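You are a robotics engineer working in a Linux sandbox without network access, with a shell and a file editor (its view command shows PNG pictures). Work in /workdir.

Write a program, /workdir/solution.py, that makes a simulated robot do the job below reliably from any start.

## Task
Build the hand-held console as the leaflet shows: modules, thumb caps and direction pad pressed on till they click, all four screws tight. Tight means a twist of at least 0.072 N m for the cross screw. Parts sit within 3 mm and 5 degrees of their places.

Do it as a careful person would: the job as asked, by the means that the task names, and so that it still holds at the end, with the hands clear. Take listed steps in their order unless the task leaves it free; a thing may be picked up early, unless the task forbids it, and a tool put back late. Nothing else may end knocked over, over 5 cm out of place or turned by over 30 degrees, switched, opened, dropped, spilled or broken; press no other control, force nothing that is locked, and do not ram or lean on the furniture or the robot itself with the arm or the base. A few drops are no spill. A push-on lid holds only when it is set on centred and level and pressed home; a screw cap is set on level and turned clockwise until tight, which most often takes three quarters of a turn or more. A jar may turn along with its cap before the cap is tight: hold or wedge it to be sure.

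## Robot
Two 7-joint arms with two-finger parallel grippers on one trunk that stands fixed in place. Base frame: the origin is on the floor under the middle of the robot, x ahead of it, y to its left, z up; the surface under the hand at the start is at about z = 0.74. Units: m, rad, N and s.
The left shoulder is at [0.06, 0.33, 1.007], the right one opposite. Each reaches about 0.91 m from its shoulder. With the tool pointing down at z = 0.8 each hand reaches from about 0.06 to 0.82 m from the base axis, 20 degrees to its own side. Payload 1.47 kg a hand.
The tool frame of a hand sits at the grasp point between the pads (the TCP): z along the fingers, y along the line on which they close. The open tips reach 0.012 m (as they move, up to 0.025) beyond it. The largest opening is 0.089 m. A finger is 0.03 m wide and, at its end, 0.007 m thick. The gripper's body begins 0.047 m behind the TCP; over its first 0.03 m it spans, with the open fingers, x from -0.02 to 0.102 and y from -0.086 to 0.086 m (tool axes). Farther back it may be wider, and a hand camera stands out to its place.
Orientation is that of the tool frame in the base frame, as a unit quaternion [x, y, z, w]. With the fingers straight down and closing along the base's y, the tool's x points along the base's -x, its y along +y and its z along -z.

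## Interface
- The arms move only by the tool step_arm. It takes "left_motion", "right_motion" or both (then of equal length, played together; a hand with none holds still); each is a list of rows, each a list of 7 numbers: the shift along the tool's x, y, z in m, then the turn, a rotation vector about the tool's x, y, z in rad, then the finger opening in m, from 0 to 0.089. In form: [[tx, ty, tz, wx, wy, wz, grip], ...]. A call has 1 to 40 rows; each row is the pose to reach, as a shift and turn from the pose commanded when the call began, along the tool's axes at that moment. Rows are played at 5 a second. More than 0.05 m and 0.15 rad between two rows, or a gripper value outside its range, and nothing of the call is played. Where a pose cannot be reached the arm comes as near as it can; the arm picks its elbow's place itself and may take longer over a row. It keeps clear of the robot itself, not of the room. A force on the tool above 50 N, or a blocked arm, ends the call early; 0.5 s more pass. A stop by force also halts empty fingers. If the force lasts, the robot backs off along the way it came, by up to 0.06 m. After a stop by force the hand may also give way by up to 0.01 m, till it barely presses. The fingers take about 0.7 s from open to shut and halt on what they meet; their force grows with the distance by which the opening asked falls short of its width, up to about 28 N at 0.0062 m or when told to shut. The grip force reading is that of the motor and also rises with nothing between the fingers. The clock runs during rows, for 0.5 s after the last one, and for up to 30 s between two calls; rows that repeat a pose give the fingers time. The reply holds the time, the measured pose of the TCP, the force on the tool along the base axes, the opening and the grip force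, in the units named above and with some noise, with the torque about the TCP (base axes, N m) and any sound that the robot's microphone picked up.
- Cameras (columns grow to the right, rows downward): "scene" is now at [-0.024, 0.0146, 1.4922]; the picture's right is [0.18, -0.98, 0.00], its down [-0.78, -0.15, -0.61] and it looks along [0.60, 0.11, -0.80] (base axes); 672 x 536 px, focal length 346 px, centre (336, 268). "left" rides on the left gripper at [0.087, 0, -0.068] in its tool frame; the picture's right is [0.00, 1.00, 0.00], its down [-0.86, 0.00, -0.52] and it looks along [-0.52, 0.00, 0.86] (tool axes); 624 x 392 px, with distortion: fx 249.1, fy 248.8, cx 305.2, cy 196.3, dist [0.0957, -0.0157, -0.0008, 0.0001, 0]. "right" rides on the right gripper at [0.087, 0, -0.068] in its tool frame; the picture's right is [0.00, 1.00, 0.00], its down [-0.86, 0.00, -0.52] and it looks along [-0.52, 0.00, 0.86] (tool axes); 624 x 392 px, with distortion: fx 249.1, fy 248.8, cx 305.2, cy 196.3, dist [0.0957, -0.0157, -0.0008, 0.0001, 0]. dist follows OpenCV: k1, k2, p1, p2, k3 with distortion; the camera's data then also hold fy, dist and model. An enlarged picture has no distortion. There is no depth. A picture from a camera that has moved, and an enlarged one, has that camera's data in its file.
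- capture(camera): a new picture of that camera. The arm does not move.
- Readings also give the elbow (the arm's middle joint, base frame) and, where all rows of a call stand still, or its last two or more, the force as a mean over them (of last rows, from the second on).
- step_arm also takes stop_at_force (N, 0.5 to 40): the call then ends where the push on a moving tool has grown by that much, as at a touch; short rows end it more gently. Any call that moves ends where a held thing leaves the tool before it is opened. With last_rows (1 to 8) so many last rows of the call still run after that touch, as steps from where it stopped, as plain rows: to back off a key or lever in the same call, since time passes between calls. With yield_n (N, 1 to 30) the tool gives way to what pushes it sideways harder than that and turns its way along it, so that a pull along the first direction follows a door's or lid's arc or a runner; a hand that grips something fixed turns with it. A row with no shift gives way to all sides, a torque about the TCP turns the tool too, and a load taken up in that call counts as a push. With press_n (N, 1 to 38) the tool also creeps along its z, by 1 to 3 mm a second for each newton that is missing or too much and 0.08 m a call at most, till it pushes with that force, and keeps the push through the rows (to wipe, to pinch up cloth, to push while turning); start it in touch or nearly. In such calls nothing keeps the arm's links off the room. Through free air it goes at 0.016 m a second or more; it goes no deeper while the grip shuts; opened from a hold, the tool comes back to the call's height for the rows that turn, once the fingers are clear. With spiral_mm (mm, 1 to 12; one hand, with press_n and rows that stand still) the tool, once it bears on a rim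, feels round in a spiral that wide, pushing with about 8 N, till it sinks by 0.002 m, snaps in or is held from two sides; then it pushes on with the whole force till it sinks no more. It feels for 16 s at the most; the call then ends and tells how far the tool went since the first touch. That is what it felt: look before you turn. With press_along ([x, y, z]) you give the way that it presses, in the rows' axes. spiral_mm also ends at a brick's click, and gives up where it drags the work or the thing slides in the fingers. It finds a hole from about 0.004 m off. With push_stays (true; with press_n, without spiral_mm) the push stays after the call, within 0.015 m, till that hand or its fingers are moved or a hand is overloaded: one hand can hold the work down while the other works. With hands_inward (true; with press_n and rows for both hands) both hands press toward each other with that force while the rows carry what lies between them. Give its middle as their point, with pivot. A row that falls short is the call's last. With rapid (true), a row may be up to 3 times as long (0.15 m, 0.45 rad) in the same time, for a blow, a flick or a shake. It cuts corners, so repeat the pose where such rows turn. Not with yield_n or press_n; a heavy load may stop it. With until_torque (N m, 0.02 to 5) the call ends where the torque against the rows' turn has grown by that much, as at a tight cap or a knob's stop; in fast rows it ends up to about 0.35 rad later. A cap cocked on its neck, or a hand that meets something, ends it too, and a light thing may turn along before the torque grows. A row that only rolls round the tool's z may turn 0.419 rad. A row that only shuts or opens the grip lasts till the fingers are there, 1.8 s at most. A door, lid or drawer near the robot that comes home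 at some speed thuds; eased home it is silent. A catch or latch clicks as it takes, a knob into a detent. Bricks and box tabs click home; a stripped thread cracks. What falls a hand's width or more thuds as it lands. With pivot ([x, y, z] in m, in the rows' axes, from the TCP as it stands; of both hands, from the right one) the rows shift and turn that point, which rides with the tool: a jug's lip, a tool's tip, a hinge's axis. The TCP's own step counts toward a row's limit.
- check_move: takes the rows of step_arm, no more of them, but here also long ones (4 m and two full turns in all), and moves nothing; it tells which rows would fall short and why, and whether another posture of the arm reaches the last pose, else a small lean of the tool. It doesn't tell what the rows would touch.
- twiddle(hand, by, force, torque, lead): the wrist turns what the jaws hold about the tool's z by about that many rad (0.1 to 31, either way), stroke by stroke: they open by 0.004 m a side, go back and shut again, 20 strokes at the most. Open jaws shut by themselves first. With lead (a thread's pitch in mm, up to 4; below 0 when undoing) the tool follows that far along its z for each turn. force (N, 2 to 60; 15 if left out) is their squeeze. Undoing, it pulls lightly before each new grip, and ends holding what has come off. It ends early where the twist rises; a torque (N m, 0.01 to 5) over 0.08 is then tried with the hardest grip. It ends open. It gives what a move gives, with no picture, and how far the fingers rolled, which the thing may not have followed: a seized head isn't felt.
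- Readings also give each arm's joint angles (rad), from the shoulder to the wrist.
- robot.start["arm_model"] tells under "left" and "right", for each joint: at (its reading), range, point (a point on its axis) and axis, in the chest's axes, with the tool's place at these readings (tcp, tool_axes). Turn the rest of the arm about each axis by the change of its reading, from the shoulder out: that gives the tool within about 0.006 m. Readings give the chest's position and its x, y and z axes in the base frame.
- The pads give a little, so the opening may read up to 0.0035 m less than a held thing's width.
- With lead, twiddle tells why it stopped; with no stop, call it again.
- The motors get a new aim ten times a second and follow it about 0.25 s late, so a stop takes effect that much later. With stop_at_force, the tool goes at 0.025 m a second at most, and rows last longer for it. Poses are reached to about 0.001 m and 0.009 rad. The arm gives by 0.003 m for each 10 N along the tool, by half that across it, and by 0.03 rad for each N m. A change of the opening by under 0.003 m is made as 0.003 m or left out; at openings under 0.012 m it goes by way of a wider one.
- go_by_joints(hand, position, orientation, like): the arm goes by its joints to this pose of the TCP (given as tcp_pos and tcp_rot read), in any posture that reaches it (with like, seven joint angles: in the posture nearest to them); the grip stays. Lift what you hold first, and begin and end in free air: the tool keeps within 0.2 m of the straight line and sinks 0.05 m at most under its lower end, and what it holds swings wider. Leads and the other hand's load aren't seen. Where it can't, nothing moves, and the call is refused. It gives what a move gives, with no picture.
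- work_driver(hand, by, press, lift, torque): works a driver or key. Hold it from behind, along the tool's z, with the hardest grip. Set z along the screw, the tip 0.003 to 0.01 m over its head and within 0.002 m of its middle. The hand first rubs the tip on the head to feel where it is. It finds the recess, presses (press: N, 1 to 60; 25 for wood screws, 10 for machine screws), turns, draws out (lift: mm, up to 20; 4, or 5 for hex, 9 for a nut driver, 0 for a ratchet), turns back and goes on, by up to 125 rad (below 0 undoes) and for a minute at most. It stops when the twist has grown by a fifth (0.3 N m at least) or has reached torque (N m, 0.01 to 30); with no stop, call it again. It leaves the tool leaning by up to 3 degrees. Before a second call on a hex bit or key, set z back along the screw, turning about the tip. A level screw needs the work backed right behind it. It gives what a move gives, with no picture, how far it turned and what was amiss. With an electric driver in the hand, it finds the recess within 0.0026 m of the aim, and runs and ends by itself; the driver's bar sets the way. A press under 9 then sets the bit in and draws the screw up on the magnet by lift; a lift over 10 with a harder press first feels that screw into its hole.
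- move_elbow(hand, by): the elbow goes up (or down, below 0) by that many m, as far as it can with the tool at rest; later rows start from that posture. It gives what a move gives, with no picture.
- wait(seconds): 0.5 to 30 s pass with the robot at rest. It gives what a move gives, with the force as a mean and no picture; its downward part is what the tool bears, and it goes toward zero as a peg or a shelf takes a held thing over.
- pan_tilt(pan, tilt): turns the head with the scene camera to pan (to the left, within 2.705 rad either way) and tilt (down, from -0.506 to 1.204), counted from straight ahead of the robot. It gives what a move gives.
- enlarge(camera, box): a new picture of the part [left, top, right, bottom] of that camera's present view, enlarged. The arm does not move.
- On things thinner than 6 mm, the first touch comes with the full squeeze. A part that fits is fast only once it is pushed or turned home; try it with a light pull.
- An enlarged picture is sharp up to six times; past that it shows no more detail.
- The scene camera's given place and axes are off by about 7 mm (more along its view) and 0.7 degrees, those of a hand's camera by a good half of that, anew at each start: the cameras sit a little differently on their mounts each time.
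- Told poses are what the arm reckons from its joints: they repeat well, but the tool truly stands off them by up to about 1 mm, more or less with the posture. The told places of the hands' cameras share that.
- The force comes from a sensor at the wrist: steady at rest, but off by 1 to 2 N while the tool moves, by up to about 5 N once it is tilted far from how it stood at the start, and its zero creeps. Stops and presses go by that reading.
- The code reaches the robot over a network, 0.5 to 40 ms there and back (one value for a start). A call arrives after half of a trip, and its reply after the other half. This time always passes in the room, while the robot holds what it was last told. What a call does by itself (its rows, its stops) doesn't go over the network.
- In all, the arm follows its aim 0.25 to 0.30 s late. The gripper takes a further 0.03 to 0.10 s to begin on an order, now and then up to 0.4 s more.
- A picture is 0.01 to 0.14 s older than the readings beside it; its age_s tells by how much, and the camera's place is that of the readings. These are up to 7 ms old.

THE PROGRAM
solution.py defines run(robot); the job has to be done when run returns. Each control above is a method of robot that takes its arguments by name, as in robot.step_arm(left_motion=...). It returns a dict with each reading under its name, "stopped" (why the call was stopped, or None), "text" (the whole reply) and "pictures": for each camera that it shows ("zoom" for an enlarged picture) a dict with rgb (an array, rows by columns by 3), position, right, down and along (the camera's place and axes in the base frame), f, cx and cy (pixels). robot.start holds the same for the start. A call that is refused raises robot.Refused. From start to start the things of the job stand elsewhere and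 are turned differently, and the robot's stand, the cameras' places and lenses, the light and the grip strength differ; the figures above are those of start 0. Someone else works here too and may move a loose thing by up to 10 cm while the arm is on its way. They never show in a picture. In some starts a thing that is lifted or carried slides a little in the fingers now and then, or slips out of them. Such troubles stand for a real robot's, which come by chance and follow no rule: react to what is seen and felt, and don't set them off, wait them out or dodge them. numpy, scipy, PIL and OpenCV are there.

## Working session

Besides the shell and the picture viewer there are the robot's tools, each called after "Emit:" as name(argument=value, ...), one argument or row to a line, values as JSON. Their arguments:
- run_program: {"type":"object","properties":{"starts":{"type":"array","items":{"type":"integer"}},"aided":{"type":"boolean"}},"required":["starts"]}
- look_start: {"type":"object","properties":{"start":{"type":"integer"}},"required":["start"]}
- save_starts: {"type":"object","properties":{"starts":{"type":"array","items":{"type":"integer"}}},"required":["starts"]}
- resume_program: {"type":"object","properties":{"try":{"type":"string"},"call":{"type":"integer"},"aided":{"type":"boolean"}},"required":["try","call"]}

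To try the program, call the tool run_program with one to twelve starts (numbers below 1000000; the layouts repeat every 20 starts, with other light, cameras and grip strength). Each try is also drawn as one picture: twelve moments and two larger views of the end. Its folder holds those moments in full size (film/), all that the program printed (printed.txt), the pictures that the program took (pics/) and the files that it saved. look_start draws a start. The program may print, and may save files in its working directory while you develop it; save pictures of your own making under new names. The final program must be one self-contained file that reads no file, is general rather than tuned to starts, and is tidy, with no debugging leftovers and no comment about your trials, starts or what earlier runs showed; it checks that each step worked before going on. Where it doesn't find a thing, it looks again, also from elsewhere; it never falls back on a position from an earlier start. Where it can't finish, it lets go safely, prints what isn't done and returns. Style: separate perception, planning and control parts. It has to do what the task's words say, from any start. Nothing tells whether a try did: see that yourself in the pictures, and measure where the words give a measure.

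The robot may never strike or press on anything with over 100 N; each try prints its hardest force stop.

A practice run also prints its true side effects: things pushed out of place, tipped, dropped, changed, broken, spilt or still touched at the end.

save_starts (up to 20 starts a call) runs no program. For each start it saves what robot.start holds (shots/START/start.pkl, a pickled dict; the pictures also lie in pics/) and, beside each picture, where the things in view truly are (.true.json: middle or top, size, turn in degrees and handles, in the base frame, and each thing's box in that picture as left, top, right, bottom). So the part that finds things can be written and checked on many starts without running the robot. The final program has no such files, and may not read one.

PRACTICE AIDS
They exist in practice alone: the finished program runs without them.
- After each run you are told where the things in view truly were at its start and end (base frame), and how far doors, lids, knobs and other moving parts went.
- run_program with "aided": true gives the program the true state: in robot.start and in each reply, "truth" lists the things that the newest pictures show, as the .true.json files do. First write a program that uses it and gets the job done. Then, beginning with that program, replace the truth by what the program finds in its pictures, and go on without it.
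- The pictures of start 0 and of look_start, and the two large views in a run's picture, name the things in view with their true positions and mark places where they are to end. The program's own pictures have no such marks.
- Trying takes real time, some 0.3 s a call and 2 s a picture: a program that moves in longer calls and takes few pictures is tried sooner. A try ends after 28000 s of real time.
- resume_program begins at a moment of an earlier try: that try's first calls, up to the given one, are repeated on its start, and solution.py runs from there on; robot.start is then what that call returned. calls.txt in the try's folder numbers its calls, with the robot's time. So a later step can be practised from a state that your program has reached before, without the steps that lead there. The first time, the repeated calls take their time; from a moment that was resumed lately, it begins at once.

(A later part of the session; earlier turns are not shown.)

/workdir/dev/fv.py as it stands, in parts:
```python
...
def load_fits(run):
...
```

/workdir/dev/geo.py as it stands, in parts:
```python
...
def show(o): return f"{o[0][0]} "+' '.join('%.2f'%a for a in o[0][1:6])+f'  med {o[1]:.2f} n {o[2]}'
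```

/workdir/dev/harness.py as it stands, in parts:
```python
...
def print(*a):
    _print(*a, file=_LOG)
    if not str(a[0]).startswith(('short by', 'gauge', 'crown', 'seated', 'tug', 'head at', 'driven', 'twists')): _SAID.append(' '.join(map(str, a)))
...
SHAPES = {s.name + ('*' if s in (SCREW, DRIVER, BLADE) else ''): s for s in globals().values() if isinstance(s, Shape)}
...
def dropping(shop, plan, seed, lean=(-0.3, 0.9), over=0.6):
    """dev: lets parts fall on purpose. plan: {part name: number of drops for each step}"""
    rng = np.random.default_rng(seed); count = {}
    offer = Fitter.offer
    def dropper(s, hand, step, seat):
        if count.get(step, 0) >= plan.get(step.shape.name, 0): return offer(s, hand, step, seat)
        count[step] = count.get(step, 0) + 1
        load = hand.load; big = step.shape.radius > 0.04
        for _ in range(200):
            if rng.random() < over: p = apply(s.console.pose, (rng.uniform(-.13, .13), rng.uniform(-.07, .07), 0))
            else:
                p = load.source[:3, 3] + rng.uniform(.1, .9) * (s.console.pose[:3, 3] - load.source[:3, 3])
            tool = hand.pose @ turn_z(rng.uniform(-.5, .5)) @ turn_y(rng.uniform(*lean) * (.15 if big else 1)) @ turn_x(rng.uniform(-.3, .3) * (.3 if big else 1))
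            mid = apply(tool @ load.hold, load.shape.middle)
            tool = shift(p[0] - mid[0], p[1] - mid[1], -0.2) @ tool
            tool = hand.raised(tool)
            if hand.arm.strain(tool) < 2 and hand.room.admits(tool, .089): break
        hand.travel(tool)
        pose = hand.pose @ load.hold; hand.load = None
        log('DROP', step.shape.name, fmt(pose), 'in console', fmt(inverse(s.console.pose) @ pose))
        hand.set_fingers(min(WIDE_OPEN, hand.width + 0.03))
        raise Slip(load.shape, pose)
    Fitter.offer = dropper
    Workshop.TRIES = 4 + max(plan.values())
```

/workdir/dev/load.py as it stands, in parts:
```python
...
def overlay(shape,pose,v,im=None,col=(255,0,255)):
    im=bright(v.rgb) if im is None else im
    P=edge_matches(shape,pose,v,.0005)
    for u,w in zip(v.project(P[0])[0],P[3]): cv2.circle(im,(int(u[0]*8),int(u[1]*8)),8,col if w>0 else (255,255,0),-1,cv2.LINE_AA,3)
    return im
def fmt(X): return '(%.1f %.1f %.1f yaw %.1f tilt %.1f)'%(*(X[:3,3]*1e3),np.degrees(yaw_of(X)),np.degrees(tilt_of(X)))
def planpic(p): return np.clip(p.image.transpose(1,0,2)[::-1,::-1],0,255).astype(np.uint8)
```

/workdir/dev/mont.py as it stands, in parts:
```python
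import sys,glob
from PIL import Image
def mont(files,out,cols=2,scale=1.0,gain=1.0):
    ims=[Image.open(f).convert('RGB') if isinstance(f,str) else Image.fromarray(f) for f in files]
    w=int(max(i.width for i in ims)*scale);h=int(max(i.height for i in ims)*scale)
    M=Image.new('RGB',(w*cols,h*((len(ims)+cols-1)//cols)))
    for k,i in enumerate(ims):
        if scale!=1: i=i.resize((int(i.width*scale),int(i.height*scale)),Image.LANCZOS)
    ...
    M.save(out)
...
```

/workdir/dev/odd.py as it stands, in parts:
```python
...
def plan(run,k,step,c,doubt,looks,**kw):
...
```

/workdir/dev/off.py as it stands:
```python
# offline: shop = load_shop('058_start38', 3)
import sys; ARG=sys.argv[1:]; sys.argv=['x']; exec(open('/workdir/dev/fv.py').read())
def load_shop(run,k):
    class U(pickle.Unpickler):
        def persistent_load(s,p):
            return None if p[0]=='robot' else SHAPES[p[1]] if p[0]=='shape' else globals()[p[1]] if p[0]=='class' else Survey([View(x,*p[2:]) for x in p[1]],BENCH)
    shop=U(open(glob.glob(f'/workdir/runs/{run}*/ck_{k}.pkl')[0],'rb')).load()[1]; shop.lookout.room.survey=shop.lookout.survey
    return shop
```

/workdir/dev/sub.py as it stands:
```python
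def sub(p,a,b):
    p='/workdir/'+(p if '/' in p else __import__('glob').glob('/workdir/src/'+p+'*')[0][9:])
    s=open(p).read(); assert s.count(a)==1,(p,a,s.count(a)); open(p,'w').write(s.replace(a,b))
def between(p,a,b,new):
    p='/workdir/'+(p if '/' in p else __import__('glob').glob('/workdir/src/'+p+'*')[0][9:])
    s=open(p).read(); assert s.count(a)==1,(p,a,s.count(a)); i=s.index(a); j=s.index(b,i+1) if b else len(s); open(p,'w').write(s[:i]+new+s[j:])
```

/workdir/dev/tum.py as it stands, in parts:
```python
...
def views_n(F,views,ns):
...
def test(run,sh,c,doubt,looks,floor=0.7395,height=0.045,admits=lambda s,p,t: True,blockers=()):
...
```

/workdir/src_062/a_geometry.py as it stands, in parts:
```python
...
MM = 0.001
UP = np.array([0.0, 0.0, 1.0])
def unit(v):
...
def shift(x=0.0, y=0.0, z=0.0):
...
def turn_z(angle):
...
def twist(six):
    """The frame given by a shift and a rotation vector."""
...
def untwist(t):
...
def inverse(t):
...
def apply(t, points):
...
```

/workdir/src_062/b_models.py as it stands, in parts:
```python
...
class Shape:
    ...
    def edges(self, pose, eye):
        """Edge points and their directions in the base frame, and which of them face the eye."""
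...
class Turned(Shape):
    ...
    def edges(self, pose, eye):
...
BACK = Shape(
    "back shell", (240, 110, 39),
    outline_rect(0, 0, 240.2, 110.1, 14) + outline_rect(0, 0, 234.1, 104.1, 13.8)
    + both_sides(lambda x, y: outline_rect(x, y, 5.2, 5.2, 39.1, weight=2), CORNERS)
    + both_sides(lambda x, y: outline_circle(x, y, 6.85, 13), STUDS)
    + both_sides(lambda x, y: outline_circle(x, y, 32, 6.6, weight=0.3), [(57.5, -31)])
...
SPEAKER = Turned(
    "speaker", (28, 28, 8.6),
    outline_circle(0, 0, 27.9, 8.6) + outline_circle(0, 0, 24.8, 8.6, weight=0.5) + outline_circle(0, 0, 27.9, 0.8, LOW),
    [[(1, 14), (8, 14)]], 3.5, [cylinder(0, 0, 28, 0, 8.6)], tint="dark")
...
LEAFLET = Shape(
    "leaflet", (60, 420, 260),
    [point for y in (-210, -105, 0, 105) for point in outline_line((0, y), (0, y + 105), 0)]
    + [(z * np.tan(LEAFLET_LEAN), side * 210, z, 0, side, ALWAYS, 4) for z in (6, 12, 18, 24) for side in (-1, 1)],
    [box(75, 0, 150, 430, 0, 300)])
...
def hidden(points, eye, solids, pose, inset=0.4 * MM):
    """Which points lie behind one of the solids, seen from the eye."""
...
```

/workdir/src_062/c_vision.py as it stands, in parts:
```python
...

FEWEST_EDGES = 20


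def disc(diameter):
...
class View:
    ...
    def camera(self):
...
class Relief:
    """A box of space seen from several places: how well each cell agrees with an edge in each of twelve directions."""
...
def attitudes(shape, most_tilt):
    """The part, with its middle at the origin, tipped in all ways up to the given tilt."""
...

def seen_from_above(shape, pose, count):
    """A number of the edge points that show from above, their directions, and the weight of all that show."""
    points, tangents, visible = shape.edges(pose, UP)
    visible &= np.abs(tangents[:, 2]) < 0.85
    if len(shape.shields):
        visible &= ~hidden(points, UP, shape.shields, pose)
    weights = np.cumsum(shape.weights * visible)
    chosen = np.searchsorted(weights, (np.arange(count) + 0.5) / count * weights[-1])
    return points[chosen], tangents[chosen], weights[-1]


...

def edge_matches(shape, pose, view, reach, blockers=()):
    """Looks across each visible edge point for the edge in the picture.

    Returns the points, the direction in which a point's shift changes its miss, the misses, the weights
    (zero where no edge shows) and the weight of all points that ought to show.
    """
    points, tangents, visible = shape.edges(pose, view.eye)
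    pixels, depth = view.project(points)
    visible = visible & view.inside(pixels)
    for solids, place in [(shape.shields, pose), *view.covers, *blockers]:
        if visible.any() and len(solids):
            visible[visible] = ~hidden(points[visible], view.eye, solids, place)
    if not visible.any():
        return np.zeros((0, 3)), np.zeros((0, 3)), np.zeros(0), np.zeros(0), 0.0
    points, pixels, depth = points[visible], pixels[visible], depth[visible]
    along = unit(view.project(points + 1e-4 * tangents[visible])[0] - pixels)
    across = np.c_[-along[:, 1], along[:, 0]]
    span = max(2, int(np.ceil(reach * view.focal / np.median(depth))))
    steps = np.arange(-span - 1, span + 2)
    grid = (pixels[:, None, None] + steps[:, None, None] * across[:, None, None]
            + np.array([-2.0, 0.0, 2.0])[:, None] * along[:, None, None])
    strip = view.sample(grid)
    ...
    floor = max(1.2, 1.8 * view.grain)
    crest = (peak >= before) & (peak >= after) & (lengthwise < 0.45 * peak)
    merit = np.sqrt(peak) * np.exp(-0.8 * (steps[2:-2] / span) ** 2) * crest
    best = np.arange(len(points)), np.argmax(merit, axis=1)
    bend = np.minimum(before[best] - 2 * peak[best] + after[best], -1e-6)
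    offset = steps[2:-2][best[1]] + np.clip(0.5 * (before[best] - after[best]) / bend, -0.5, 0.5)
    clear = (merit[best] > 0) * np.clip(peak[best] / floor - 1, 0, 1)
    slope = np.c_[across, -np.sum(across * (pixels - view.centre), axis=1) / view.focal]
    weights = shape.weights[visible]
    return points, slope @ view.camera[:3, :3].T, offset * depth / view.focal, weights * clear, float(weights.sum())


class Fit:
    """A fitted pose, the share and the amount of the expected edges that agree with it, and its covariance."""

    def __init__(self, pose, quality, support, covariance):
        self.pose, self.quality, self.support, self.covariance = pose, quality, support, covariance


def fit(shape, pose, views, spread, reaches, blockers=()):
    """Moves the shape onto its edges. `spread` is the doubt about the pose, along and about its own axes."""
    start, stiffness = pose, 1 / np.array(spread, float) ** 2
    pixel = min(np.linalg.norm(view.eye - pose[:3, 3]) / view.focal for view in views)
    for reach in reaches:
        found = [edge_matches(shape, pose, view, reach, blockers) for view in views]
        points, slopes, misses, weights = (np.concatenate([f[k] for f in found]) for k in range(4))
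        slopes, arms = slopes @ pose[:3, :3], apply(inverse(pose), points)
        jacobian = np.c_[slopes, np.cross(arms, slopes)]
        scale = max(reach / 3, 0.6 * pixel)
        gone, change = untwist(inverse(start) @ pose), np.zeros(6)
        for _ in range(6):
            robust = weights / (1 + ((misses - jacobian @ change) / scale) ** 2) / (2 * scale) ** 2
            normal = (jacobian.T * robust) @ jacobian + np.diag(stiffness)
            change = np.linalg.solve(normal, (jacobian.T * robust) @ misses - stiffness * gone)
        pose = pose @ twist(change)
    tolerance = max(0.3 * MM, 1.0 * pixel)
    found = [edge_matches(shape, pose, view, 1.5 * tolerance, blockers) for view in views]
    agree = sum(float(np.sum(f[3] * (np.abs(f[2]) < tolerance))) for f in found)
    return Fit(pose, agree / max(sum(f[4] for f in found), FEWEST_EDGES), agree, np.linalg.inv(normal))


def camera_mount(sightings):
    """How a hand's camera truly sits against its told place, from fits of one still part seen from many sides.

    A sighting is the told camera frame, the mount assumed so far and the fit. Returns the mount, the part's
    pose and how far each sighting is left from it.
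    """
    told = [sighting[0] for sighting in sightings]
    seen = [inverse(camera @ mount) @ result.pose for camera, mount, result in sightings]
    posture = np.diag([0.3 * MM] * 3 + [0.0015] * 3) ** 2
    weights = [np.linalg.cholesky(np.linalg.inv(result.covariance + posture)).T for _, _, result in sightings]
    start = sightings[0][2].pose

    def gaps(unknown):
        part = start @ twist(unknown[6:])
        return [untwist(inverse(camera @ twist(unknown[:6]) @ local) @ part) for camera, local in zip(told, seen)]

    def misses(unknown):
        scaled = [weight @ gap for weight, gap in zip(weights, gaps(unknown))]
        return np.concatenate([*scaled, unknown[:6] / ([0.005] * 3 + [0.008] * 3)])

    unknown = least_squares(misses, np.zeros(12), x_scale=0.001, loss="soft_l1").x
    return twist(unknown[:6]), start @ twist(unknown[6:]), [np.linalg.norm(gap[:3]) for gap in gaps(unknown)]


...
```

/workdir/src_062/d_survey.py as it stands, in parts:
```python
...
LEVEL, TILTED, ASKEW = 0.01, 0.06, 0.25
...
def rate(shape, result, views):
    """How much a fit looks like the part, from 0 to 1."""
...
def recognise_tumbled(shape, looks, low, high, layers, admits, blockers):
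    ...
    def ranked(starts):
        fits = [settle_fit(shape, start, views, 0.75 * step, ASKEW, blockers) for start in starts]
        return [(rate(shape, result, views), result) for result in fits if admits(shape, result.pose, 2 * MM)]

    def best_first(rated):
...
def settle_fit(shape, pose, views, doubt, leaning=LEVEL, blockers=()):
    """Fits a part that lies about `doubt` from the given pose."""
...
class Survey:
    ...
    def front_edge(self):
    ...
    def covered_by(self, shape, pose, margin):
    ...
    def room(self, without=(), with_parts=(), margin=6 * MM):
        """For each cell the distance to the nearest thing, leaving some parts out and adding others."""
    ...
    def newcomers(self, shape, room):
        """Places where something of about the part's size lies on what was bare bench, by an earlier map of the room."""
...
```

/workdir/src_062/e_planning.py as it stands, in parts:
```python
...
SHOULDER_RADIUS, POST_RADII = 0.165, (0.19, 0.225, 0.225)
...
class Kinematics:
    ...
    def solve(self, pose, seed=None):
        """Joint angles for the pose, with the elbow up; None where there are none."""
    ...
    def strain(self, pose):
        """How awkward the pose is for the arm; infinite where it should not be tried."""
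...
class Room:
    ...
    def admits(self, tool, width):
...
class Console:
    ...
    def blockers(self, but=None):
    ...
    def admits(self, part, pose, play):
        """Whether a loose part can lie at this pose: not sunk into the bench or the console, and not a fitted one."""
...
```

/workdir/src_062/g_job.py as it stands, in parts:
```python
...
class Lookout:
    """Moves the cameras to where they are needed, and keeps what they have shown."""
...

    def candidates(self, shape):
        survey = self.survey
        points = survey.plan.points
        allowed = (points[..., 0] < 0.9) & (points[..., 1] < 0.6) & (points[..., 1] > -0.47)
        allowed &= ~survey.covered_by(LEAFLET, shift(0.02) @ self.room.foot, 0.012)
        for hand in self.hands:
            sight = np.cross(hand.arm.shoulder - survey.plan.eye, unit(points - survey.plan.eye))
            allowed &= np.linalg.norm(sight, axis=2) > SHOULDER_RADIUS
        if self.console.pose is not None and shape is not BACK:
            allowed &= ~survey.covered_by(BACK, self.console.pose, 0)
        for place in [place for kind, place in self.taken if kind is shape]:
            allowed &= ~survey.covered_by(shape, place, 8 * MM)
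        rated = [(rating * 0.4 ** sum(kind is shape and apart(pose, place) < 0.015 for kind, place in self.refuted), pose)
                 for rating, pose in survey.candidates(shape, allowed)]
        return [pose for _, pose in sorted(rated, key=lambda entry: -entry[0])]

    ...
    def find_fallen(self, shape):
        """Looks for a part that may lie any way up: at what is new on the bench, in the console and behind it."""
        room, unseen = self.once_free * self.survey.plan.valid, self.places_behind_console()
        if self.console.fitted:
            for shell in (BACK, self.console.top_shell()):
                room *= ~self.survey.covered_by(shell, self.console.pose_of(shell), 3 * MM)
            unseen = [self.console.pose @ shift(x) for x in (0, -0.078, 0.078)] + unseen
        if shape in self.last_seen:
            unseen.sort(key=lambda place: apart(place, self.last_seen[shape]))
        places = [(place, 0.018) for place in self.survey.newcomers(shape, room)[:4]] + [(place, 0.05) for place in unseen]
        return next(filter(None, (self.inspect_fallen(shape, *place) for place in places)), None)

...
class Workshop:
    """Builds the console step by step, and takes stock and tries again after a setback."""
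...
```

```bash
cd /workdir && cat dev/load.py && cat > /tmp/e1.py <<'EOF'
exec(open('/workdir/dev/sub.py').read())
sub('c_','''    Returns the points, the direction in which a point's shift changes its miss, the misses, the weights
    (zero where no edge shows) and the weight of all points that ought to show.
''','''    Returns the points, the direction in which a point's shift changes its miss, the misses, the points' weights
    and how clearly an edge shows at each, from 0 to 1.
''')
sub('c_','np.zeros(0), np.zeros(0), 0.0','np.zeros(0), np.zeros(0), np.zeros(0)')
sub('c_','''    weights = shape.weights[visible]
    return points, slope @ view.camera[:3, :3].T, offset * depth / view.focal, weights * clear, float(weights.sum())
''','''    return points, slope @ view.camera[:3, :3].T, offset * depth / view.focal, shape.weights[visible], clear
''')
between('c_','class Fit:','def camera_mount','''class Fit:
    """A fitted pose and its covariance. Of the expected edges, the share `quality` and the amount `support` agree with it,
    and the share `weakest` of those that run in the direction in which the fewest do."""

    def __init__(self, pose, covariance, quality, support, weakest):
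        self.pose, self.covariance, self.quality, self.support, self.weakest = pose, covariance, quality, support, weakest


def fit(shape, pose, views, spread, reaches, blockers=()):
    """Moves the shape onto its edges. `spread` is the doubt about the pose, along and about its own axes."""
    def matches(within):
        return map(np.concatenate, zip(*(edge_matches(shape, pose, view, within, blockers) for view in views)))
    start, stiffness = pose, 1 / np.array(spread, float) ** 2
    pixel = min(np.linalg.norm(view.eye - pose[:3, 3]) / view.focal for view in views)
    for reach in reaches:
        points, slopes, misses, weights, clear = matches(reach)
        slopes, arms = slopes @ pose[:3, :3], apply(inverse(pose), points)
        jacobian = np.c_[slopes, np.cross(arms, slopes)]
        scale = max(reach / 3, 0.6 * pixel)
        gone, change = untwist(inverse(start) @ pose), np.zeros(6)
        for _ in range(6):
            robust = weights * clear / (1 + ((misses - jacobian @ change) / scale) ** 2) / (2 * scale) ** 2
            normal = (jacobian.T * robust) @ jacobian + np.diag(stiffness)
            change = np.linalg.solve(normal, (jacobian.T * robust) @ misses - stiffness * gone)
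        pose = pose @ twist(change)
    tolerance = max(0.3 * MM, 1.0 * pixel)
    _, slopes, misses, weights, clear = matches(1.5 * tolerance)
    agreeing = weights * clear * (np.abs(misses) < tolerance)
    facing = (unit(slopes[:, :2]) @ [np.cos(COMPASS), np.sin(COMPASS)]) ** 6
    return Fit(pose, np.linalg.inv(normal), agreeing.sum() / max(weights.sum(), FEWEST_EDGES), agreeing.sum(),
               (agreeing @ facing / (weights @ facing + 1)).min())


''')
sub('c_','FEWEST_EDGES = 20\n','FEWEST_EDGES = 20\nCOMPASS = np.arange(12) * np.pi / 12\n')
EOF
python3 /tmp/e1.py && sed -i 's/P=edge_matches(shape,pose,v,.0005)/P=edge_matches(shape,pose,v,.0005); P=(*P[:3],P[3]*P[4])/' dev/load.py
cat > dev/wk.py <<'EOF'
# wk RUN: refit all recognise_tumbled results, print weakest
exec(open('/workdir/dev/off.py').read())
F,views=load_fits(ARG[0]); shop=load_shop(ARG[1],ARG[2])
for e in F:
    if e[0]!='recognise_tumbled': continue
    sh=SHAPES[e[1]]; V=views(e); r=settle_fit(sh,e[2],V,.0004,ASKEW,shop.console.blockers())
    print(e[4][0][0],sh.name,fmt(r.pose),'q%.2f w%.2f'%(r.quality,r.weakest))
EOF
python3 dev/wk.py 062 059_start53 0
```

```text
import sys,pickle,glob,time,json;sys.path.insert(0,'/workdir/dev')
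for _f in sorted(glob.glob('/workdir/src/*.py')): exec(compile(open(_f).read(),_f,'exec'))
from mont import mont
np.set_printoptions(precision=2,suppress=True,linewidth=200)
def truth(s):
    T={}
    for c in ['scene','left','right']:
        for t in json.load(open(f'/workdir/shots/{s%20}/pics/000_{c}.true.json'))['things']: T[(t['name'],tuple(t['centre']))]=t
    return list(T.values())
def bright(rgb): return (255*(rgb/255)**.7).astype(np.uint8)
def overlay(shape,pose,v,im=None,col=(255,0,255)):
    im=bright(v.rgb) if im is None else im
    P=edge_matches(shape,pose,v,.0005)
    for u,w in zip(v.project(P[0])[0],P[3]): cv2.circle(im,(int(u[0]*8),int(u[1]*8)),8,col if w>0 else (255,255,0),-1,cv2.LINE_AA,3)
    return im
def fmt(X): return '(%.1f %.1f %.1f yaw %.1f tilt %.1f)'%(*(X[:3,3]*1e3),np.degrees(yaw_of(X)),np.degrees(tilt_of(X)))
def planpic(p): return np.clip(p.image.transpose(1,0,2)[::-1,::-1],0,255).astype(np.uint8)
146 speaker (314.2 -181.8 767.9 yaw 96.8 tilt 90.0) q0.42 w0.10
160 speaker (319.2 -184.8 752.5 yaw -90.9 tilt 87.0) q0.53 w0.07
169 speaker (294.8 -138.9 760.2 yaw 5.2 tilt 99.7) q0.45 w0.00
193 speaker (288.2 -214.6 755.0 yaw 86.6 tilt 89.7) q0.66 w0.40
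202 speaker (288.3 -214.7 754.4 yaw 90.8 tilt 89.4) q0.78 w0.64
250 speaker (471.6 35.2 740.1 yaw 79.5 tilt 0.7) q0.88 w0.83
259 speaker (471.7 35.1 740.0 yaw -134.0 tilt 0.2) q0.98 w0.96
287 speaker (415.5 -11.2 740.3 yaw 142.3 tilt 0.7) q0.98 w0.95
296 speaker (415.4 -11.3 740.4 yaw -125.6 tilt 0.3) q0.99 w0.96
360 speaker (346.7 -45.2 756.3 yaw -103.1 tilt 92.5) q0.38 w0.09
369 speaker (344.2 -30.7 756.2 yaw -71.2 tilt 81.5) q0.57 w0.08
403 speaker (379.7 -10.3 764.2 yaw -0.0 tilt 77.0) q0.46 w0.00
412 speaker (395.0 -4.5 787.1 yaw -2.0 tilt 98.1) q0.40 w0.03
421 speaker (348.9 -34.8 752.1 yaw 2.4 tilt 90.0) q0.45 w0.03
444 speaker (196.7 604.6 755.3 yaw -0.1 tilt 85.3) q0.24 w0.10
456 speaker (168.8 418.0 755.6 yaw 1.9 tilt 96.8) q0.42 w0.10
465 speaker (166.4 423.9 753.8 yaw -5.3 tilt 111.3) q0.58 w0.16
514 speaker (176.0 440.1 748.3 yaw -168.1 tilt 56.9) q0.38 w0.13
523 speaker (183.9 449.5 754.2 yaw 37.9 tilt 90.1) q0.53 w0.17
545 speaker (196.7 606.5 752.6 yaw -1.0 tilt 85.1) q0.23 w0.06
555 speaker (186.9 441.7 753.7 yaw -148.8 tilt 89.9) q0.54 w0.21
564 speaker (181.3 444.6 751.8 yaw -160.5 tilt 90.0) q0.40 w0.18
578 speaker (437.3 -89.1 751.5 yaw 170.0 tilt 87.9) q0.64 w0.38
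587 speaker (428.9 -86.2 752.3 yaw 45.4 tilt 90.0) q0.79 w0.56
631 speaker (473.4 36.5 738.7 yaw -12.6 tilt 0.8) q0.99 w0.97
640 speaker (473.6 36.3 739.1 yaw 0.0 tilt 0.5) q0.88 w0.78
```

```bash
cd /workdir && cat > /tmp/e1.py <<'EOF'
exec(open('/workdir/dev/sub.py').read())
sub('d_','''        return [(rate(shape, result, views), result) for result in fits if admits(shape, result.pose, 2 * MM)]
''','''        return [(rate(shape, result, views) * min(1.0, 2 * result.weakest / (result.quality + 1e-6)), result)
                for result in fits if admits(shape, result.pose, 2 * MM)]
''')
EOF
python3 /tmp/e1.py; cat > /tmp/t.py <<'EOF'
exec(open('/workdir/dev/tum.py').read().split("if __name__")[0])
shop=load_shop('059_start53',0); C=shop.console
F,_=load_fits('062')
for e in F:
    if e[0]=='recognise_tumbled' and e[4][0][0] in (146,360,403): print([v[0] for v in e[4]])
ims=test('062',SPEAKER,(.289,-.192),.045,[[146,147],[149,150],[152,153]],admits=C.admits,blockers=C.blockers())
mont(ims,'/workdir/pics/m.png',3,.7)
EOF
./ln 062 36 52 | cut -c1-140; python3 /tmp/t.py
```

```text
> find_console [15s]
 #141 t187 go_b l [0.98 -0.23 -0.02 2.62 -0. 0.37 0.] p [309. -27.7 904.] F [-0.3 -0.9 -0.2] M [100. -70. 40.] w65.7 g0 
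 #142 t188 step l 2x[0 89.] p [309.6 -27.9 903.] F [0.4 -0.6 0.1] M [100. 40. 0.] w88.8 g0 
 track back shell [143, 144] (336.9 -73.1 740.3 yaw -90.1 tilt 0.1) q0.96 s473 moved [0.09 -2.51 1.77 -1.37 1.01 -4.46]
> install speaker [17s]
> recheck_seat speaker [17s]
> bring speaker [17s]
> fetch speaker [17s]
> find speaker [17s]
> inspect_fallen speaker (289.0 -191.9 807.6 yaw -55.6 tilt 5.0) [17s]
> look_round speaker [17s]
 #145 t190 go_b l [0.95 0.21 0.08 2.2 0.52 0.54 -1.25] p [306.2 -139.2 860.1] F [-0.1 -0.5 0.] M [80. -20. 20.] w88.8 g0 
 #148 t192 step l 3x[-29.97 -54.77 -0.63 0.27 -0.78 -1.53 89.] p [366.2 -128.5 849.7] F [-0.3 0. -0.1] M [10. -40. 50.] w88.8 g0 
 #151 t193 step l 4x[-0. 110.33 0.4 0.49 -0.59 0.27 89.] p [261.1 -96.2 849.] F [0. -0.5 0.] M [80. 0. 20.] w88.8 g0 
 recognise_tumbled speaker [146, 147, 149, 150, 152, 153] (314.2 -181.8 767.9 yaw 95.9 tilt 90.0) q0.41 s148 rating 0.41 moved 
> look_round speaker [25s]
 #154 t198 go_b l [0.8 -0.72 0. 2.98 0.35 0.63 -0.62] p [247.4 97.9 886.1] F [-0.1 -0.3 -0.1] M [40. -20. 20.] w88.8 g0 
[146, 147, 149, 150, 152, 153]
[360, 361, 363, 364, 366, 367]
[403, 404, 406, 407, 409, 410]
062 speaker 3.1s
   0.39 0.43 99 score 3.9 (293.4 -163.7 755.3 yaw -0.1 tilt 102.2)
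   0.3 0.41 119 score 3.3 (276.1 -163.5 751.3 yaw 175.3 tilt 91.1)
   0.27 0.3 96 score 2.6 (285.2 -163.8 753.3 yaw 0.0 tilt 73.8)
   0.25 0.25 87 score 2.4 (288.0 -218.6 757.1 yaw -88.3 tilt 109.0)
   0.19 0.42 143 score 2.3 (314.2 -181.8 767.8 yaw 94.7 tilt 90.0)
```

```bash
cd /workdir && cat > /tmp/t.py <<'EOF'
exec(open('/workdir/dev/tum.py').read().split("if __name__")[0])
F,views=load_fits('062')
X=[e for e in F if e[0]=='recognise_tumbled' and e[4][0][0]==202][0][2]
V=views_n(F,views,[146,147,149,150,152,153])
shop=load_shop('059_start53',0); C=shop.console
r=settle_fit(SPEAKER,X,V,.001,ASKEW,C.blockers()); print(fmt(r.pose),r.quality,r.weakest,r.support)
mont([overlay(SPEAKER,r.pose,v) for v in V],'/workdir/pics/m.png',3,.7)
EOF
python3 /tmp/t.py
```

```text
(288.1 -214.7 755.0 yaw -91.2 tilt 90.5) 0.6140337354408767 0.4463317595839915 307.6309014558792
```

View /workdir/pics/m.png

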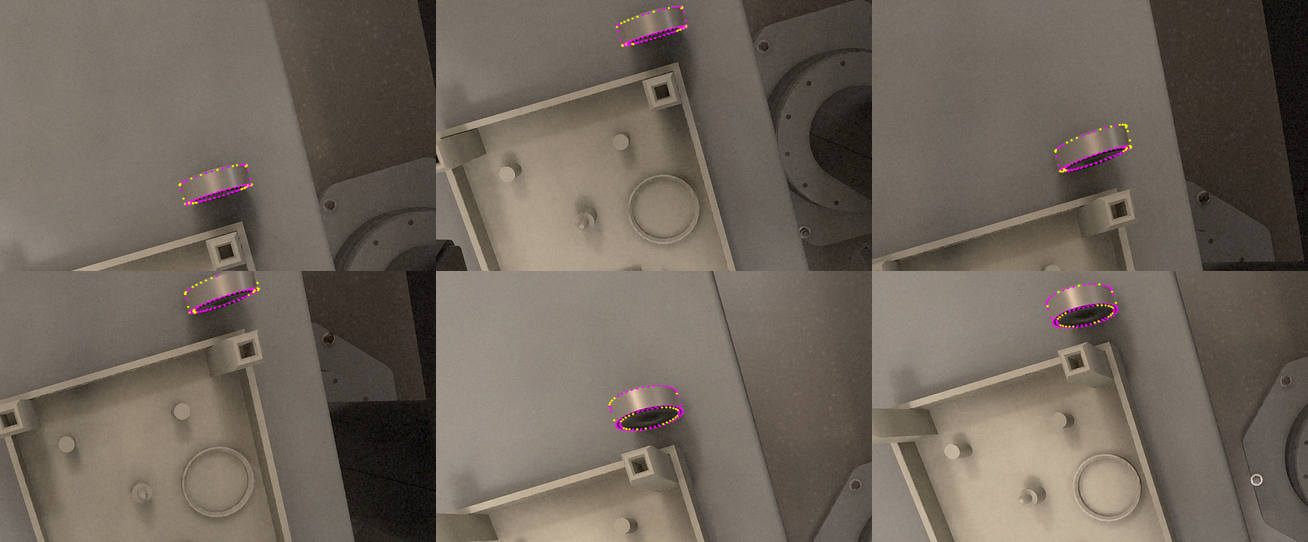

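```bash
cd /workdir && cat > /tmp/e1.py <<'EOF'
exec(open('/workdir/dev/sub.py').read())
between('c_','def seen_from_above','def edge_matches','''def seen_from_above(shape, pose):
    """Some of the edge points that show from above: those that run in the main direction, and those that run across it.

    Each group comes as its points, their directions and the weight of all points that it stands for.
    """
    points, tangents, visible = shape.edges(pose, UP)
    visible &= np.abs(tangents[:, 2]) < 0.85
    if len(shape.shields):
        visible &= ~hidden(points, UP, shape.shields, pose)
    doubled = np.exp(2j * np.arctan2(tangents[:, 1], tangents[:, 0]))
    along = (doubled * np.conj(doubled @ (shape.weights * visible))).real > 0
    for group, count in ((along, 30), (~along, 18)):
        weights = np.cumsum(shape.weights * (visible & group))
        chosen = np.searchsorted(weights, (np.arange(count) + 0.5) / count * weights[-1])
        yield points[chosen], tangents[chosen], weights[-1]


def search_tumbled(shape, looks, places, floor, height, most_tilt):
    """For each way in which the part may be turned, the pose that agrees best with the pictures; the best first.

    Its middle is over a valid cell of the plan `places`, and it lies up to `height` over the floor.
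    """
    step, margin = places.step, 1.1 * shape.radius + 0.5 * shape.size[2]
    counts = (*places.valid.shape[::-1], int(height / (3 * step)) + 2)
    relief = Relief(looks, np.r_[places.low - margin, floor - 3 * step],
                    np.r_[places.points[-1, -1, :2] + margin, floor + height + 2 * margin + 9 * step], step)
    found = []
    for attitude in attitudes(shape, most_tilt):
        points, tangents, amounts = zip(*seen_from_above(shape, attitude))
        corner = shift(*places.low, floor - apply(attitude, shape.walls)[:, 2].min())
        for yaw in np.linspace(0, 2 * np.pi, int(np.pi * shape.radius / step), endpoint=False):
            turned = corner @ turn_z(yaw)
            along, across = (relief.scores(apply(turned, at), ways @ turned[:3, :3].T, counts) for at, ways in zip(points, tangents))
            scores = np.minimum(across + (along - across) * (amounts[0] / sum(amounts)), 2 * across + 0.1) * places.valid
            best = np.unravel_index(np.argmax(scores), scores.shape)
            found.append((scores[best] * sum(amounts) ** 0.25, shift(*best[::-1] * relief.steps) @ turned @ attitude))
    return [pose for _, pose in sorted(found, key=lambda entry: -entry[0])]


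''')
EOF
python3 /tmp/e1.py; cat > /tmp/t.py <<'EOF'
exec(open('/workdir/dev/tum.py').read().split("if __name__")[0])
shop=load_shop('059_start53',0); C=shop.console
k=dict(admits=C.admits,blockers=C.blockers())
ims=test('062',SPEAKER,(.289,-.192),.045,[[146,147],[149,150],[152,153]],**k)
ims+=test('062',SPEAKER,(.378,-.031),.045,[[360,361],[363,364],[366,367]],**k)
mont(ims,'/workdir/pics/m.png',3,.7)
EOF
python3 /tmp/t.py; python3 dev/tum.py
```

```text
062 speaker 3.2s
   0.62 0.62 309 score 10.9 (288.1 -214.7 755.0 yaw -54.9 tilt 90.5)
   0.61 0.61 189 score 8.4 (288.2 -205.2 754.9 yaw -120.1 tilt 90.0)
   0.4 0.4 126 score 4.5 (293.5 -163.8 766.6 yaw 177.9 tilt 89.1)
   0.33 0.38 147 score 4.0 (313.2 -180.6 774.3 yaw -91.1 tilt 86.7)
   0.26 0.29 94 score 2.5 (285.2 -163.7 753.3 yaw 0.0 tilt 73.9)
062 speaker 3.2s
   0.45 0.47 204 score 6.4 (346.5 -48.1 755.2 yaw -97.5 tilt 100.6)
   0.31 0.41 183 score 4.2 (348.6 -45.7 763.1 yaw -81.8 tilt 99.3)
   0.3 0.3 102 score 3.0 (355.6 -53.0 756.3 yaw -0.0 tilt 85.6)
   0.27 0.27 77 score 2.4 (345.7 -53.6 754.7 yaw -3.5 tilt 139.8)
   0.2 0.29 135 score 2.3 (352.8 -45.9 753.6 yaw -96.0 tilt 90.9)
059_start25 processor module 5.8s
   0.8 0.8 418 score 16.3 (504.9 61.5 765.6 yaw -36.6 tilt 39.3)
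   0.65 0.65 320 score 11.6 (504.7 61.2 765.9 yaw 143.6 tilt 37.4)
   0.58 0.58 251 score 9.2 (509.8 68.5 776.5 yaw -126.8 tilt 140.7)
   0.58 0.58 251 score 9.2 (509.8 68.5 776.5 yaw 53.2 tilt 140.7)
   0.53 0.53 199 score 7.5 (509.8 68.5 776.4 yaw -36.3 tilt 140.7)
059_start46 amplifier module 11.5s
   0.58 0.58 140 score 6.8 (425.2 135.8 745.6 yaw 100.6 tilt 10.7)
   0.52 0.52 151 score 6.4 (422.0 135.8 759.7 yaw -78.4 tilt 168.2)
   0.52 0.52 151 score 6.4 (422.0 135.8 759.7 yaw 101.6 tilt 168.2)
   0.39 0.39 98 score 3.8 (425.6 135.6 744.8 yaw -80.0 tilt 4.9)
   0.26 0.28 109 score 2.8 (408.2 120.2 756.3 yaw 73.3 tilt 70.7)
059_start40 screw 1.1s
   1.0 1.0 132 score 11.5 (458.2 -71.6 741.0 yaw -20.9 tilt 179.6)
   0.55 0.55 89 score 5.2 (458.2 -71.6 742.7 yaw 79.1 tilt 143.8)
   0.53 0.53 84 score 4.9 (457.6 -71.7 745.4 yaw 71.1 tilt 149.3)
   0.52 0.52 81 score 4.7 (458.4 -71.6 742.0 yaw 138.3 tilt 154.6)
   0.52 0.52 81 score 4.6 (458.1 -70.8 744.9 yaw -105.2 tilt 154.4)
058_start20 speaker 1.9s
   0.71 0.71 174 score 9.4 (539.9 67.3 752.9 yaw -97.3 tilt 162.0)
   0.67 0.67 167 score 8.6 (541.5 69.5 753.0 yaw -147.4 tilt 164.1)
   0.5 0.5 130 score 5.7 (542.4 72.5 745.1 yaw -71.2 tilt 170.7)
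   0.33 0.33 86 score 3.0 (535.7 63.0 767.7 yaw -171.4 tilt 136.9)
   0.18 0.58 145 score 2.2 (541.0 68.8 742.9 yaw -74.9 tilt 9.0)
```

```bash
cd /workdir && cat > /tmp/t.py <<'EOF'
exec(open('/workdir/dev/off.py').read())
ims=[]
for run,k in (('062',1),('059_start53',0),('059_start46',3),('059_start25',4)):
    shop=load_shop(run,k); S=shop.lookout.survey
    im=planpic(S.plan).copy(); b=S.bare.T[::-1,::-1]
    im[b]=im[b]*.7+np.array([0,60,0]); ims.append(im); print(S.front_edge())
mont(ims,'/workdir/pics/m.png',2,.6)
EOF
python3 /tmp/t.py
```

```text
0.24600000000000036
0.24480000000000035
0.2004000000000001
0.24600000000000036
```

View /workdir/pics/m.png

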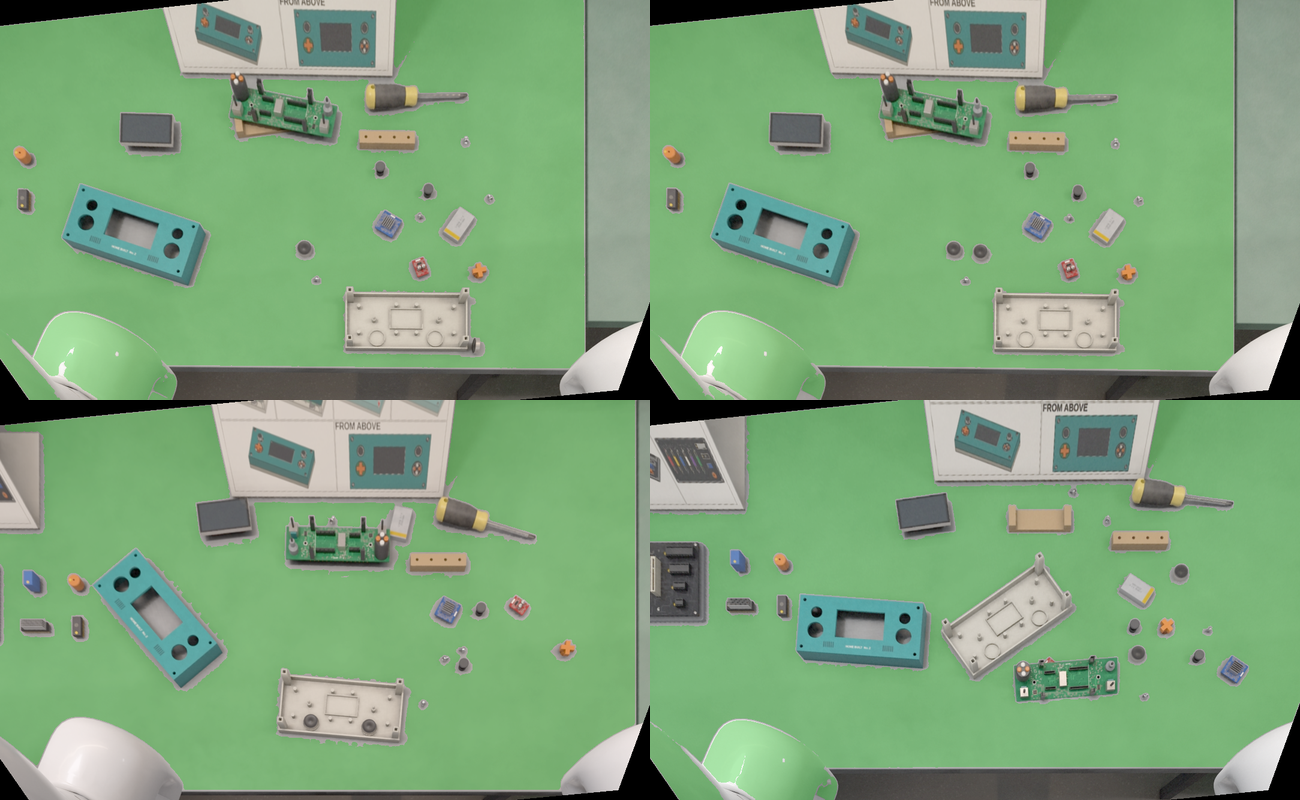

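```bash
cd /workdir && cat > /tmp/e1.py <<'EOF'
exec(open('/workdir/dev/sub.py').read())
between('g_','    def candidates(self, shape):','        if self.console.pose is not None and shape is not BACK','''    def open_bench(self):
        """The cells of the survey that show the bench within reach, and neither the leaflet nor the robot's shoulders."""
        survey = self.survey
        points = survey.plan.points
        allowed = (points[..., 0] < 0.9) & (points[..., 1] < 0.6) & (points[..., 1] > -0.47)
        allowed &= ~survey.covered_by(LEAFLET, shift(0.02) @ self.room.foot, 0.012)
        for hand in self.hands:
            sight = np.cross(hand.arm.shoulder - survey.plan.eye, unit(points - survey.plan.eye))
            allowed &= np.linalg.norm(sight, axis=2) > SHOULDER_RADIUS
        return allowed & survey.plan.valid & (points[..., 0] > survey.front_edge())

    def candidates(self, shape):
        survey, allowed = self.survey, self.open_bench()
''')
sub('g_','self.once_free * self.survey.plan.valid,','self.once_free * self.open_bench(),')
sub('g_','newcomers(shape, room)[:4]','newcomers(shape, room)[:5]')
EOF
python3 /tmp/e1.py; echo "059_start53 2 3 5 {'battery':3}" > dev/ck.txt; ./sm 059_start53 | cut -c1-200; cat dev/slips.py | head -30
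```

```text
1:T 0 lay out the back shell;ck 120
126:T 1 speaker;sb -0.11;seat -0.57 0.23 0.33 0.95;ck 157
175:T 2 speaker;sb -0.12;seat -0.04 -0.08 -0.01 0.84;ck 194
224:T 3 battery;sb -0.09;seat -0.17 0.67 -0.14 0.96;ck 236
277:T 4 main board;sb 0.06;seat 0.15 0.1 -0.05 0.85;ck 322
365:T 5 amplifier module;403:!the amplifier module has slid in the fingers;455:!the amplifier module has slid in the fingers;sb 5.89;sb 5.59;527:tug -2.4;sb 1.84;seat -0.34 0.13 0.53 0.95;ck 488
557:T 6 processor module;sb 4.91;sb 0.21;seat -0.61 -0.01 1.08 0.94;627:crown 0.1622657796579441;ck 550
631:T 7 screen;sb 0.6;seat 0.14 0.39 0.2 0.79;ck 596
684:T 8 front shell;sb 3.22;seat -0.02 -0.28 0.4 0.92;ck 641
733:T 9 screw;g 1.254;sb 1.16;seat -0.09 -0.08 0.15 0.84;ck 707
805:T 10 screw;g -0.28;sb -0.3;seat -0.12 -0.05 0.15 0.94;ck 764
875:T 11 screw;905:!the screw is no longer where it was;g 0.489;sb -0.3;seat 0.15 0.01 -0.07 0.93;ck 889
1009:T 12 screw;g 1.838;sb 0.97;seat -0.62 -0.14 -0.3 0.9;ck 942
1075:T 13 tighten;head 7.1;driven True 0.7 [ -1.28 -0.14 181.83];ck 1046
1182:T 14 tighten;head 8.0;driven True 0.8 [ -3.07 -0.01 181.9 ];ck 1106
1248:T 15 tighten;head 6.7;driven True 1.0 [ -3.26 -0. 180.01];ck 1162
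1310:T 16 tighten;head 6.7;driven True 0.5 [ -3.72 -0.1 179.13];ck 1217
1371:T 17 put the screwdriver back;ck 1253
1407:T 18 direction pad;sb 0.26;1468:crown -0.6320962984860401;seat 0.3 -0.35 -0.86 0.89;ck 1310
1477:T 19 thumb cap;sb 1.59;seat -0.17 -0.16 0.79 0.94;ck 1351
1529:T 20 thumb cap;sb 2.15;1592:crown 2.4028967800564516;seat -0.36 -0.14 0.84 0.88;ck 1409;
import glob,re,sys
for f in sorted(glob.glob('runs/0[45]*/log.txt')):
    L=open(f).read().split('\n')
    for i,l in enumerate(L):
        if 'slipped out' in l:
            call=next(x for x in L[:i][::-1] if x.startswith('  #'))
            ph=next(x for x in L[:i][::-1] if x.startswith('> ') and 'way' not in x[:14])
            p=re.search(r' p \[([^]]*)\]',call).group(1).split()
            nxt=[x[9:50] for x in L[i+1:] if x.startswith(('setback','CHECKPOINT'))][:1]
            print(f[5:16],l[13:28].ljust(16),ph[2:14].ljust(13),call.split()[3],p,'thud' if 'thud' in call else '',nxt)
```

```bash
cd /workdir && python3 dev/slips.py | cut -c1-150; echo "059_start53 2 3 5 {'battery':3}" > dev/ck.txt; ./mk m15
```

```text
049_start2/ screw slipped o  lower right   step ['513.8', '-13.1', '810.2']  ['the hand met something on its way down']
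049_start4/ speaker slipped  offer left s  step ['330.4', '-110.1', '812.4']  ['T 2 call 282']
049_start4/ battery slipped  pick battery  step ['361.6', '-260.6', '828.1']  ['the battery is no longer where it was']
052_start26 battery slipped  offer left b  go_b ['424.4', '12.9', '841.8']  ['T 3 call 346']
057_start23 screwdriver sli  pick screwdr  step ['736.1', '-60.6', '838.9']  ['the screwdriver slipped out of the finger']
057_start23 screwdriver sli  pick screwdr  go_b ['578.4', '52.1', '911.9']  ['T 13 call 1008']
058_start20 speaker slipped  offer right   go_b ['510.4', '26.5', '835.6']  ['no speaker is to be seen']
058_start36 battery slipped  pick battery  step ['432.3', '-37.9', '831.2']  ['T 3 call 284']
058_start47 direction pad s  offer left d  go_b ['528.4', '251.9', '845.3']  ['T 18 call 1359']
059_start25 processor modul  offer right   go_b ['504.5', '63.1', '843.5']  ['no processor module is to be seen']
059_start40 screw slipped o  put_down rig  go_b ['440.8', '-30.2', '835.6']  ['T 9 call 642']
059_start43 screw slipped o  offer right   go_b ['484.4', '-32.9', '840.7']  ['T 9 call 596']
059_start43 screw slipped o  put_down lef  go_b ['550.3', '45.3', '834.4']  ['T 12 call 884']
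059_start43 screwdriver sli  look_over_be  go_b ['461.7', '553.', '987.1']  ['no hand reaches the screwdriver']
059_start46 amplifier modul  find_console  go_b ['335.', '-1.8', '906.8'] thud ['the fingers met something beside the ampl']
```

Emit:
resume_program(
  try="059_start53",
  call=194,
)

```text
start 53: the program ran to its end; ended at 1223 s after 898 calls; force stops 0; side effects: hand battery on the floor; picture: runs/063_start53/film.png
truly, at the start (base frame, m): beige back shell middle [0.614, 0.165, 0.76], turned -90.0 degrees; silver flat battery middle [0.536, -0.179, 0.745], turned -34.0 degrees; green main board middle [0.75, 0.169, 0.77], turned 79.0 degrees; black screen middle [0.707, 0.435, 0.757], turned -91.0 degrees; teal front shell middle [0.5, 0.457, 0.754], turned -108.0 degrees; round speaker middle [0.484, 0.128, 0.744], turned -74.0 degrees; round speaker middle [0.48, 0.075, 0.744], turned -75.0 degrees; blue processor module middle [0.535, -0.038, 0.747], turned 59.0 degrees; red amplifier module middle [0.449, -0.102, 0.747], turned 110.0 degrees; black thumb cap middle [0.644, -0.022, 0.748], turned 33.0 degrees; black thumb cap middle [0.601, -0.117, 0.748], turned 19.0 degrees; orange direction pad middle [0.441, -0.218, 0.747], turned -169.0 degrees; cross screw middle [0.424, 0.106, 0.744], turned 108.0 degrees; cross screw middle [0.71, -0.194, 0.744], turned -3.0 degrees; cross screw middle [0.594, -0.242, 0.744], turned 24.0 degrees; cross screw middle [0.554, -0.104, 0.744], turned -143.0 degrees
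truly, at the end (base frame, m): beige back shell middle [0.339, -0.074, 0.76], turned -90.0 degrees; silver flat battery middle [0.291, -0.263, 0.005], turned 139.0 degrees; green main board middle [0.75, 0.169, 0.77], turned 79.0 degrees; black screen middle [0.707, 0.435, 0.757], turned -91.0 degrees; teal front shell middle [0.5, 0.457, 0.754], turned -108.0 degrees; round speaker middle [0.309, -0.132, 0.747], turned -43.0 degrees; round speaker middle [0.309, -0.016, 0.747], turned -45.0 degrees; blue processor module middle [0.535, -0.038, 0.747], turned 59.0 degrees; red amplifier module middle [0.449, -0.102, 0.747], turned 110.0 degrees; black thumb cap middle [0.644, -0.022, 0.748], turned 33.0 degrees; black thumb cap middle [0.601, -0.117, 0.748], turned 19.0 degrees; orange direction pad middle [0.441, -0.218, 0.747], turned -169.0 degrees; cross screw middle [0.424, 0.106, 0.744], turned 108.0 degrees; cross screw middle [0.594, -0.242, 0.744], turned 24.0 degrees; cross screw middle [0.554, -0.104, 0.744], turned -143.0 degrees; panel trestle middle [0.564, -0.737, 0.755], turned -90.0 degrees
setback: the battery slipped out of the fingers
setback: the battery slipped out of the fingers
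setback: no battery is to be seen
setback: no battery is to be seen
setback: no battery is to be seen
setback: no battery is to be seen
setback: no battery is to be seen
FAILED fit the battery
```

```bash
cd /workdir && ./ev 063 200 140 | head -32; grep -n "heard" runs/063*/log.txt | cut -c1-60,150-300 | head
```

```text
1:TASK 3 fit the battery
6:> find_on_bench battery [39s]
17: best_turn battery [203..] (536.2 -177.2 738.6 yaw -34.0 tilt 0.2) q1.00 s126 rating 1.00
18:> to_seat way 0.14 right w60 gcost 0.00 to (344.6 -73.4 743.7 yaw -90.2 tilt 0.1)
34:DROP battery (389.0 -100.4 814.8 yaw -35.6 tilt 15.4) in console (26.7 51.5 74.2 yaw 54.7 tilt 15.3)
36:setback: the battery slipped out of the fingers
56: RT battery [226..] (386.7 -101.6 751.9 yaw -31.0 tilt 3.2) q0.97 s572 rating 0.97
61: RT battery [235..] (386.8 -101.4 752.2 yaw -31.0 tilt 2.8) q0.93 s386 rating 0.93
78:DROP battery (277.7 -119.4 812.2 yaw -33.4 tilt 11.7) in console (46.1 -62.1 73.8 yaw 56.5 tilt 11.7)
80:setback: the battery slipped out of the fingers
99: RT battery [264..] (284.0 -100.9 770.6 yaw -87.5 tilt 87.6) q0.36 s336 rating 0.06
100:> look_over_bench [116s]
106:> find_fallen battery [126s]
115: RT battery [286..] (381.3 -145.7 757.7 yaw -94.0 tilt 90.2) q0.31 s179 rating 0.31
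121: RT battery [295..] (284.4 -76.0 773.6 yaw -90.4 tilt 89.7) q0.34 s306 rating 0.17
128: RT battery [305..] (285.2 -19.8 775.4 yaw -89.1 tilt 90.6) q0.34 s247 rating 0.11
135: RT battery [315..] (385.6 -144.5 763.3 yaw -92.1 tilt 101.2) q0.27 s201 rating 0.27
141: RT battery [324..] (403.6 -52.6 770.4 yaw 92.7 tilt 91.2) q0.30 s248 rating 0.02
147: RT battery [333..] (367.8 -198.8 772.7 yaw 171.5 tilt 92.7) q0.25 s195 rating 0.25
153: RT battery [342..] (403.8 -31.6 776.6 yaw -90.3 tilt 90.2) q0.28 s225 rating 0.04
154:> find_on_bench battery [230s]
160: best_turn battery [353..] (709.7 -6.8 738.5 yaw 90.1 tilt 0.0) q0.42 s67 rating 0.42
164: best_turn battery [358..] (709.6 -59.9 738.6 yaw -89.9 tilt 0.0) q0.39 s66 rating 0.39
165:> look_over_bench [239s]
178: best_turn battery [377..] (709.5 -6.6 738.5 yaw 89.4 tilt 0.0) q0.42 s68 rating 0.42
182: best_turn battery [382..] (699.7 -59.8 738.5 yaw -89.9 tilt 0.1) q0.41 s70 rating 0.41
183:> look_over_bench [256s]
199: best_turn battery [402..] (709.7 -6.7 738.5 yaw 90.1 tilt 0.0) q0.41 s66 rating 0.41
203: best_turn battery [407..] (709.7 -59.6 738.6 yaw -89.9 tilt 0.0) q0.39 s66 rating 0.39
204:> look_over_bench [276s]
210:setback: no battery is to be seen
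234: RT battery [433..] (293.2 -79.7 782.6 yaw -92.6 tilt 92.1) q0.30 s217 rating 0.21
79:  #256 t330 r0.7 step r 2x[ 0.  0.  0.  0.  0.  0. 89.]  
```

```bash
cd /workdir && cat > /tmp/e1.py <<'EOF'
exec(open('/workdir/dev/sub.py').read())
sub('dev/harness.py',"if hand.arm.strain(tool) < 2 and hand.room.admits(tool, .089): break","if hand.arm.strain(tool) < 2 and hand.room.admits(tool, .089) and p[0] > s.lookout.survey.front_edge() + .085: break")
sub('dev/harness.py',"    Workshop.TRIES = 4 + max(plan.values())","""    Workshop.TRIES = 4 + max(plan.values())
    find = Lookout.find
    def strict(s, shape):
        try: return find(s, shape)
        except Setback as e:
            if 'to be seen' in str(e): raise RuntimeError(str(e))
            raise
    Lookout.find = strict""")
EOF
python3 /tmp/e1.py; echo "059_start53 2 6 6 {'battery':3,'amplifier module':2,'processor module':2}" > dev/ck.txt; ./mk m15
```

```text
(no output)
```

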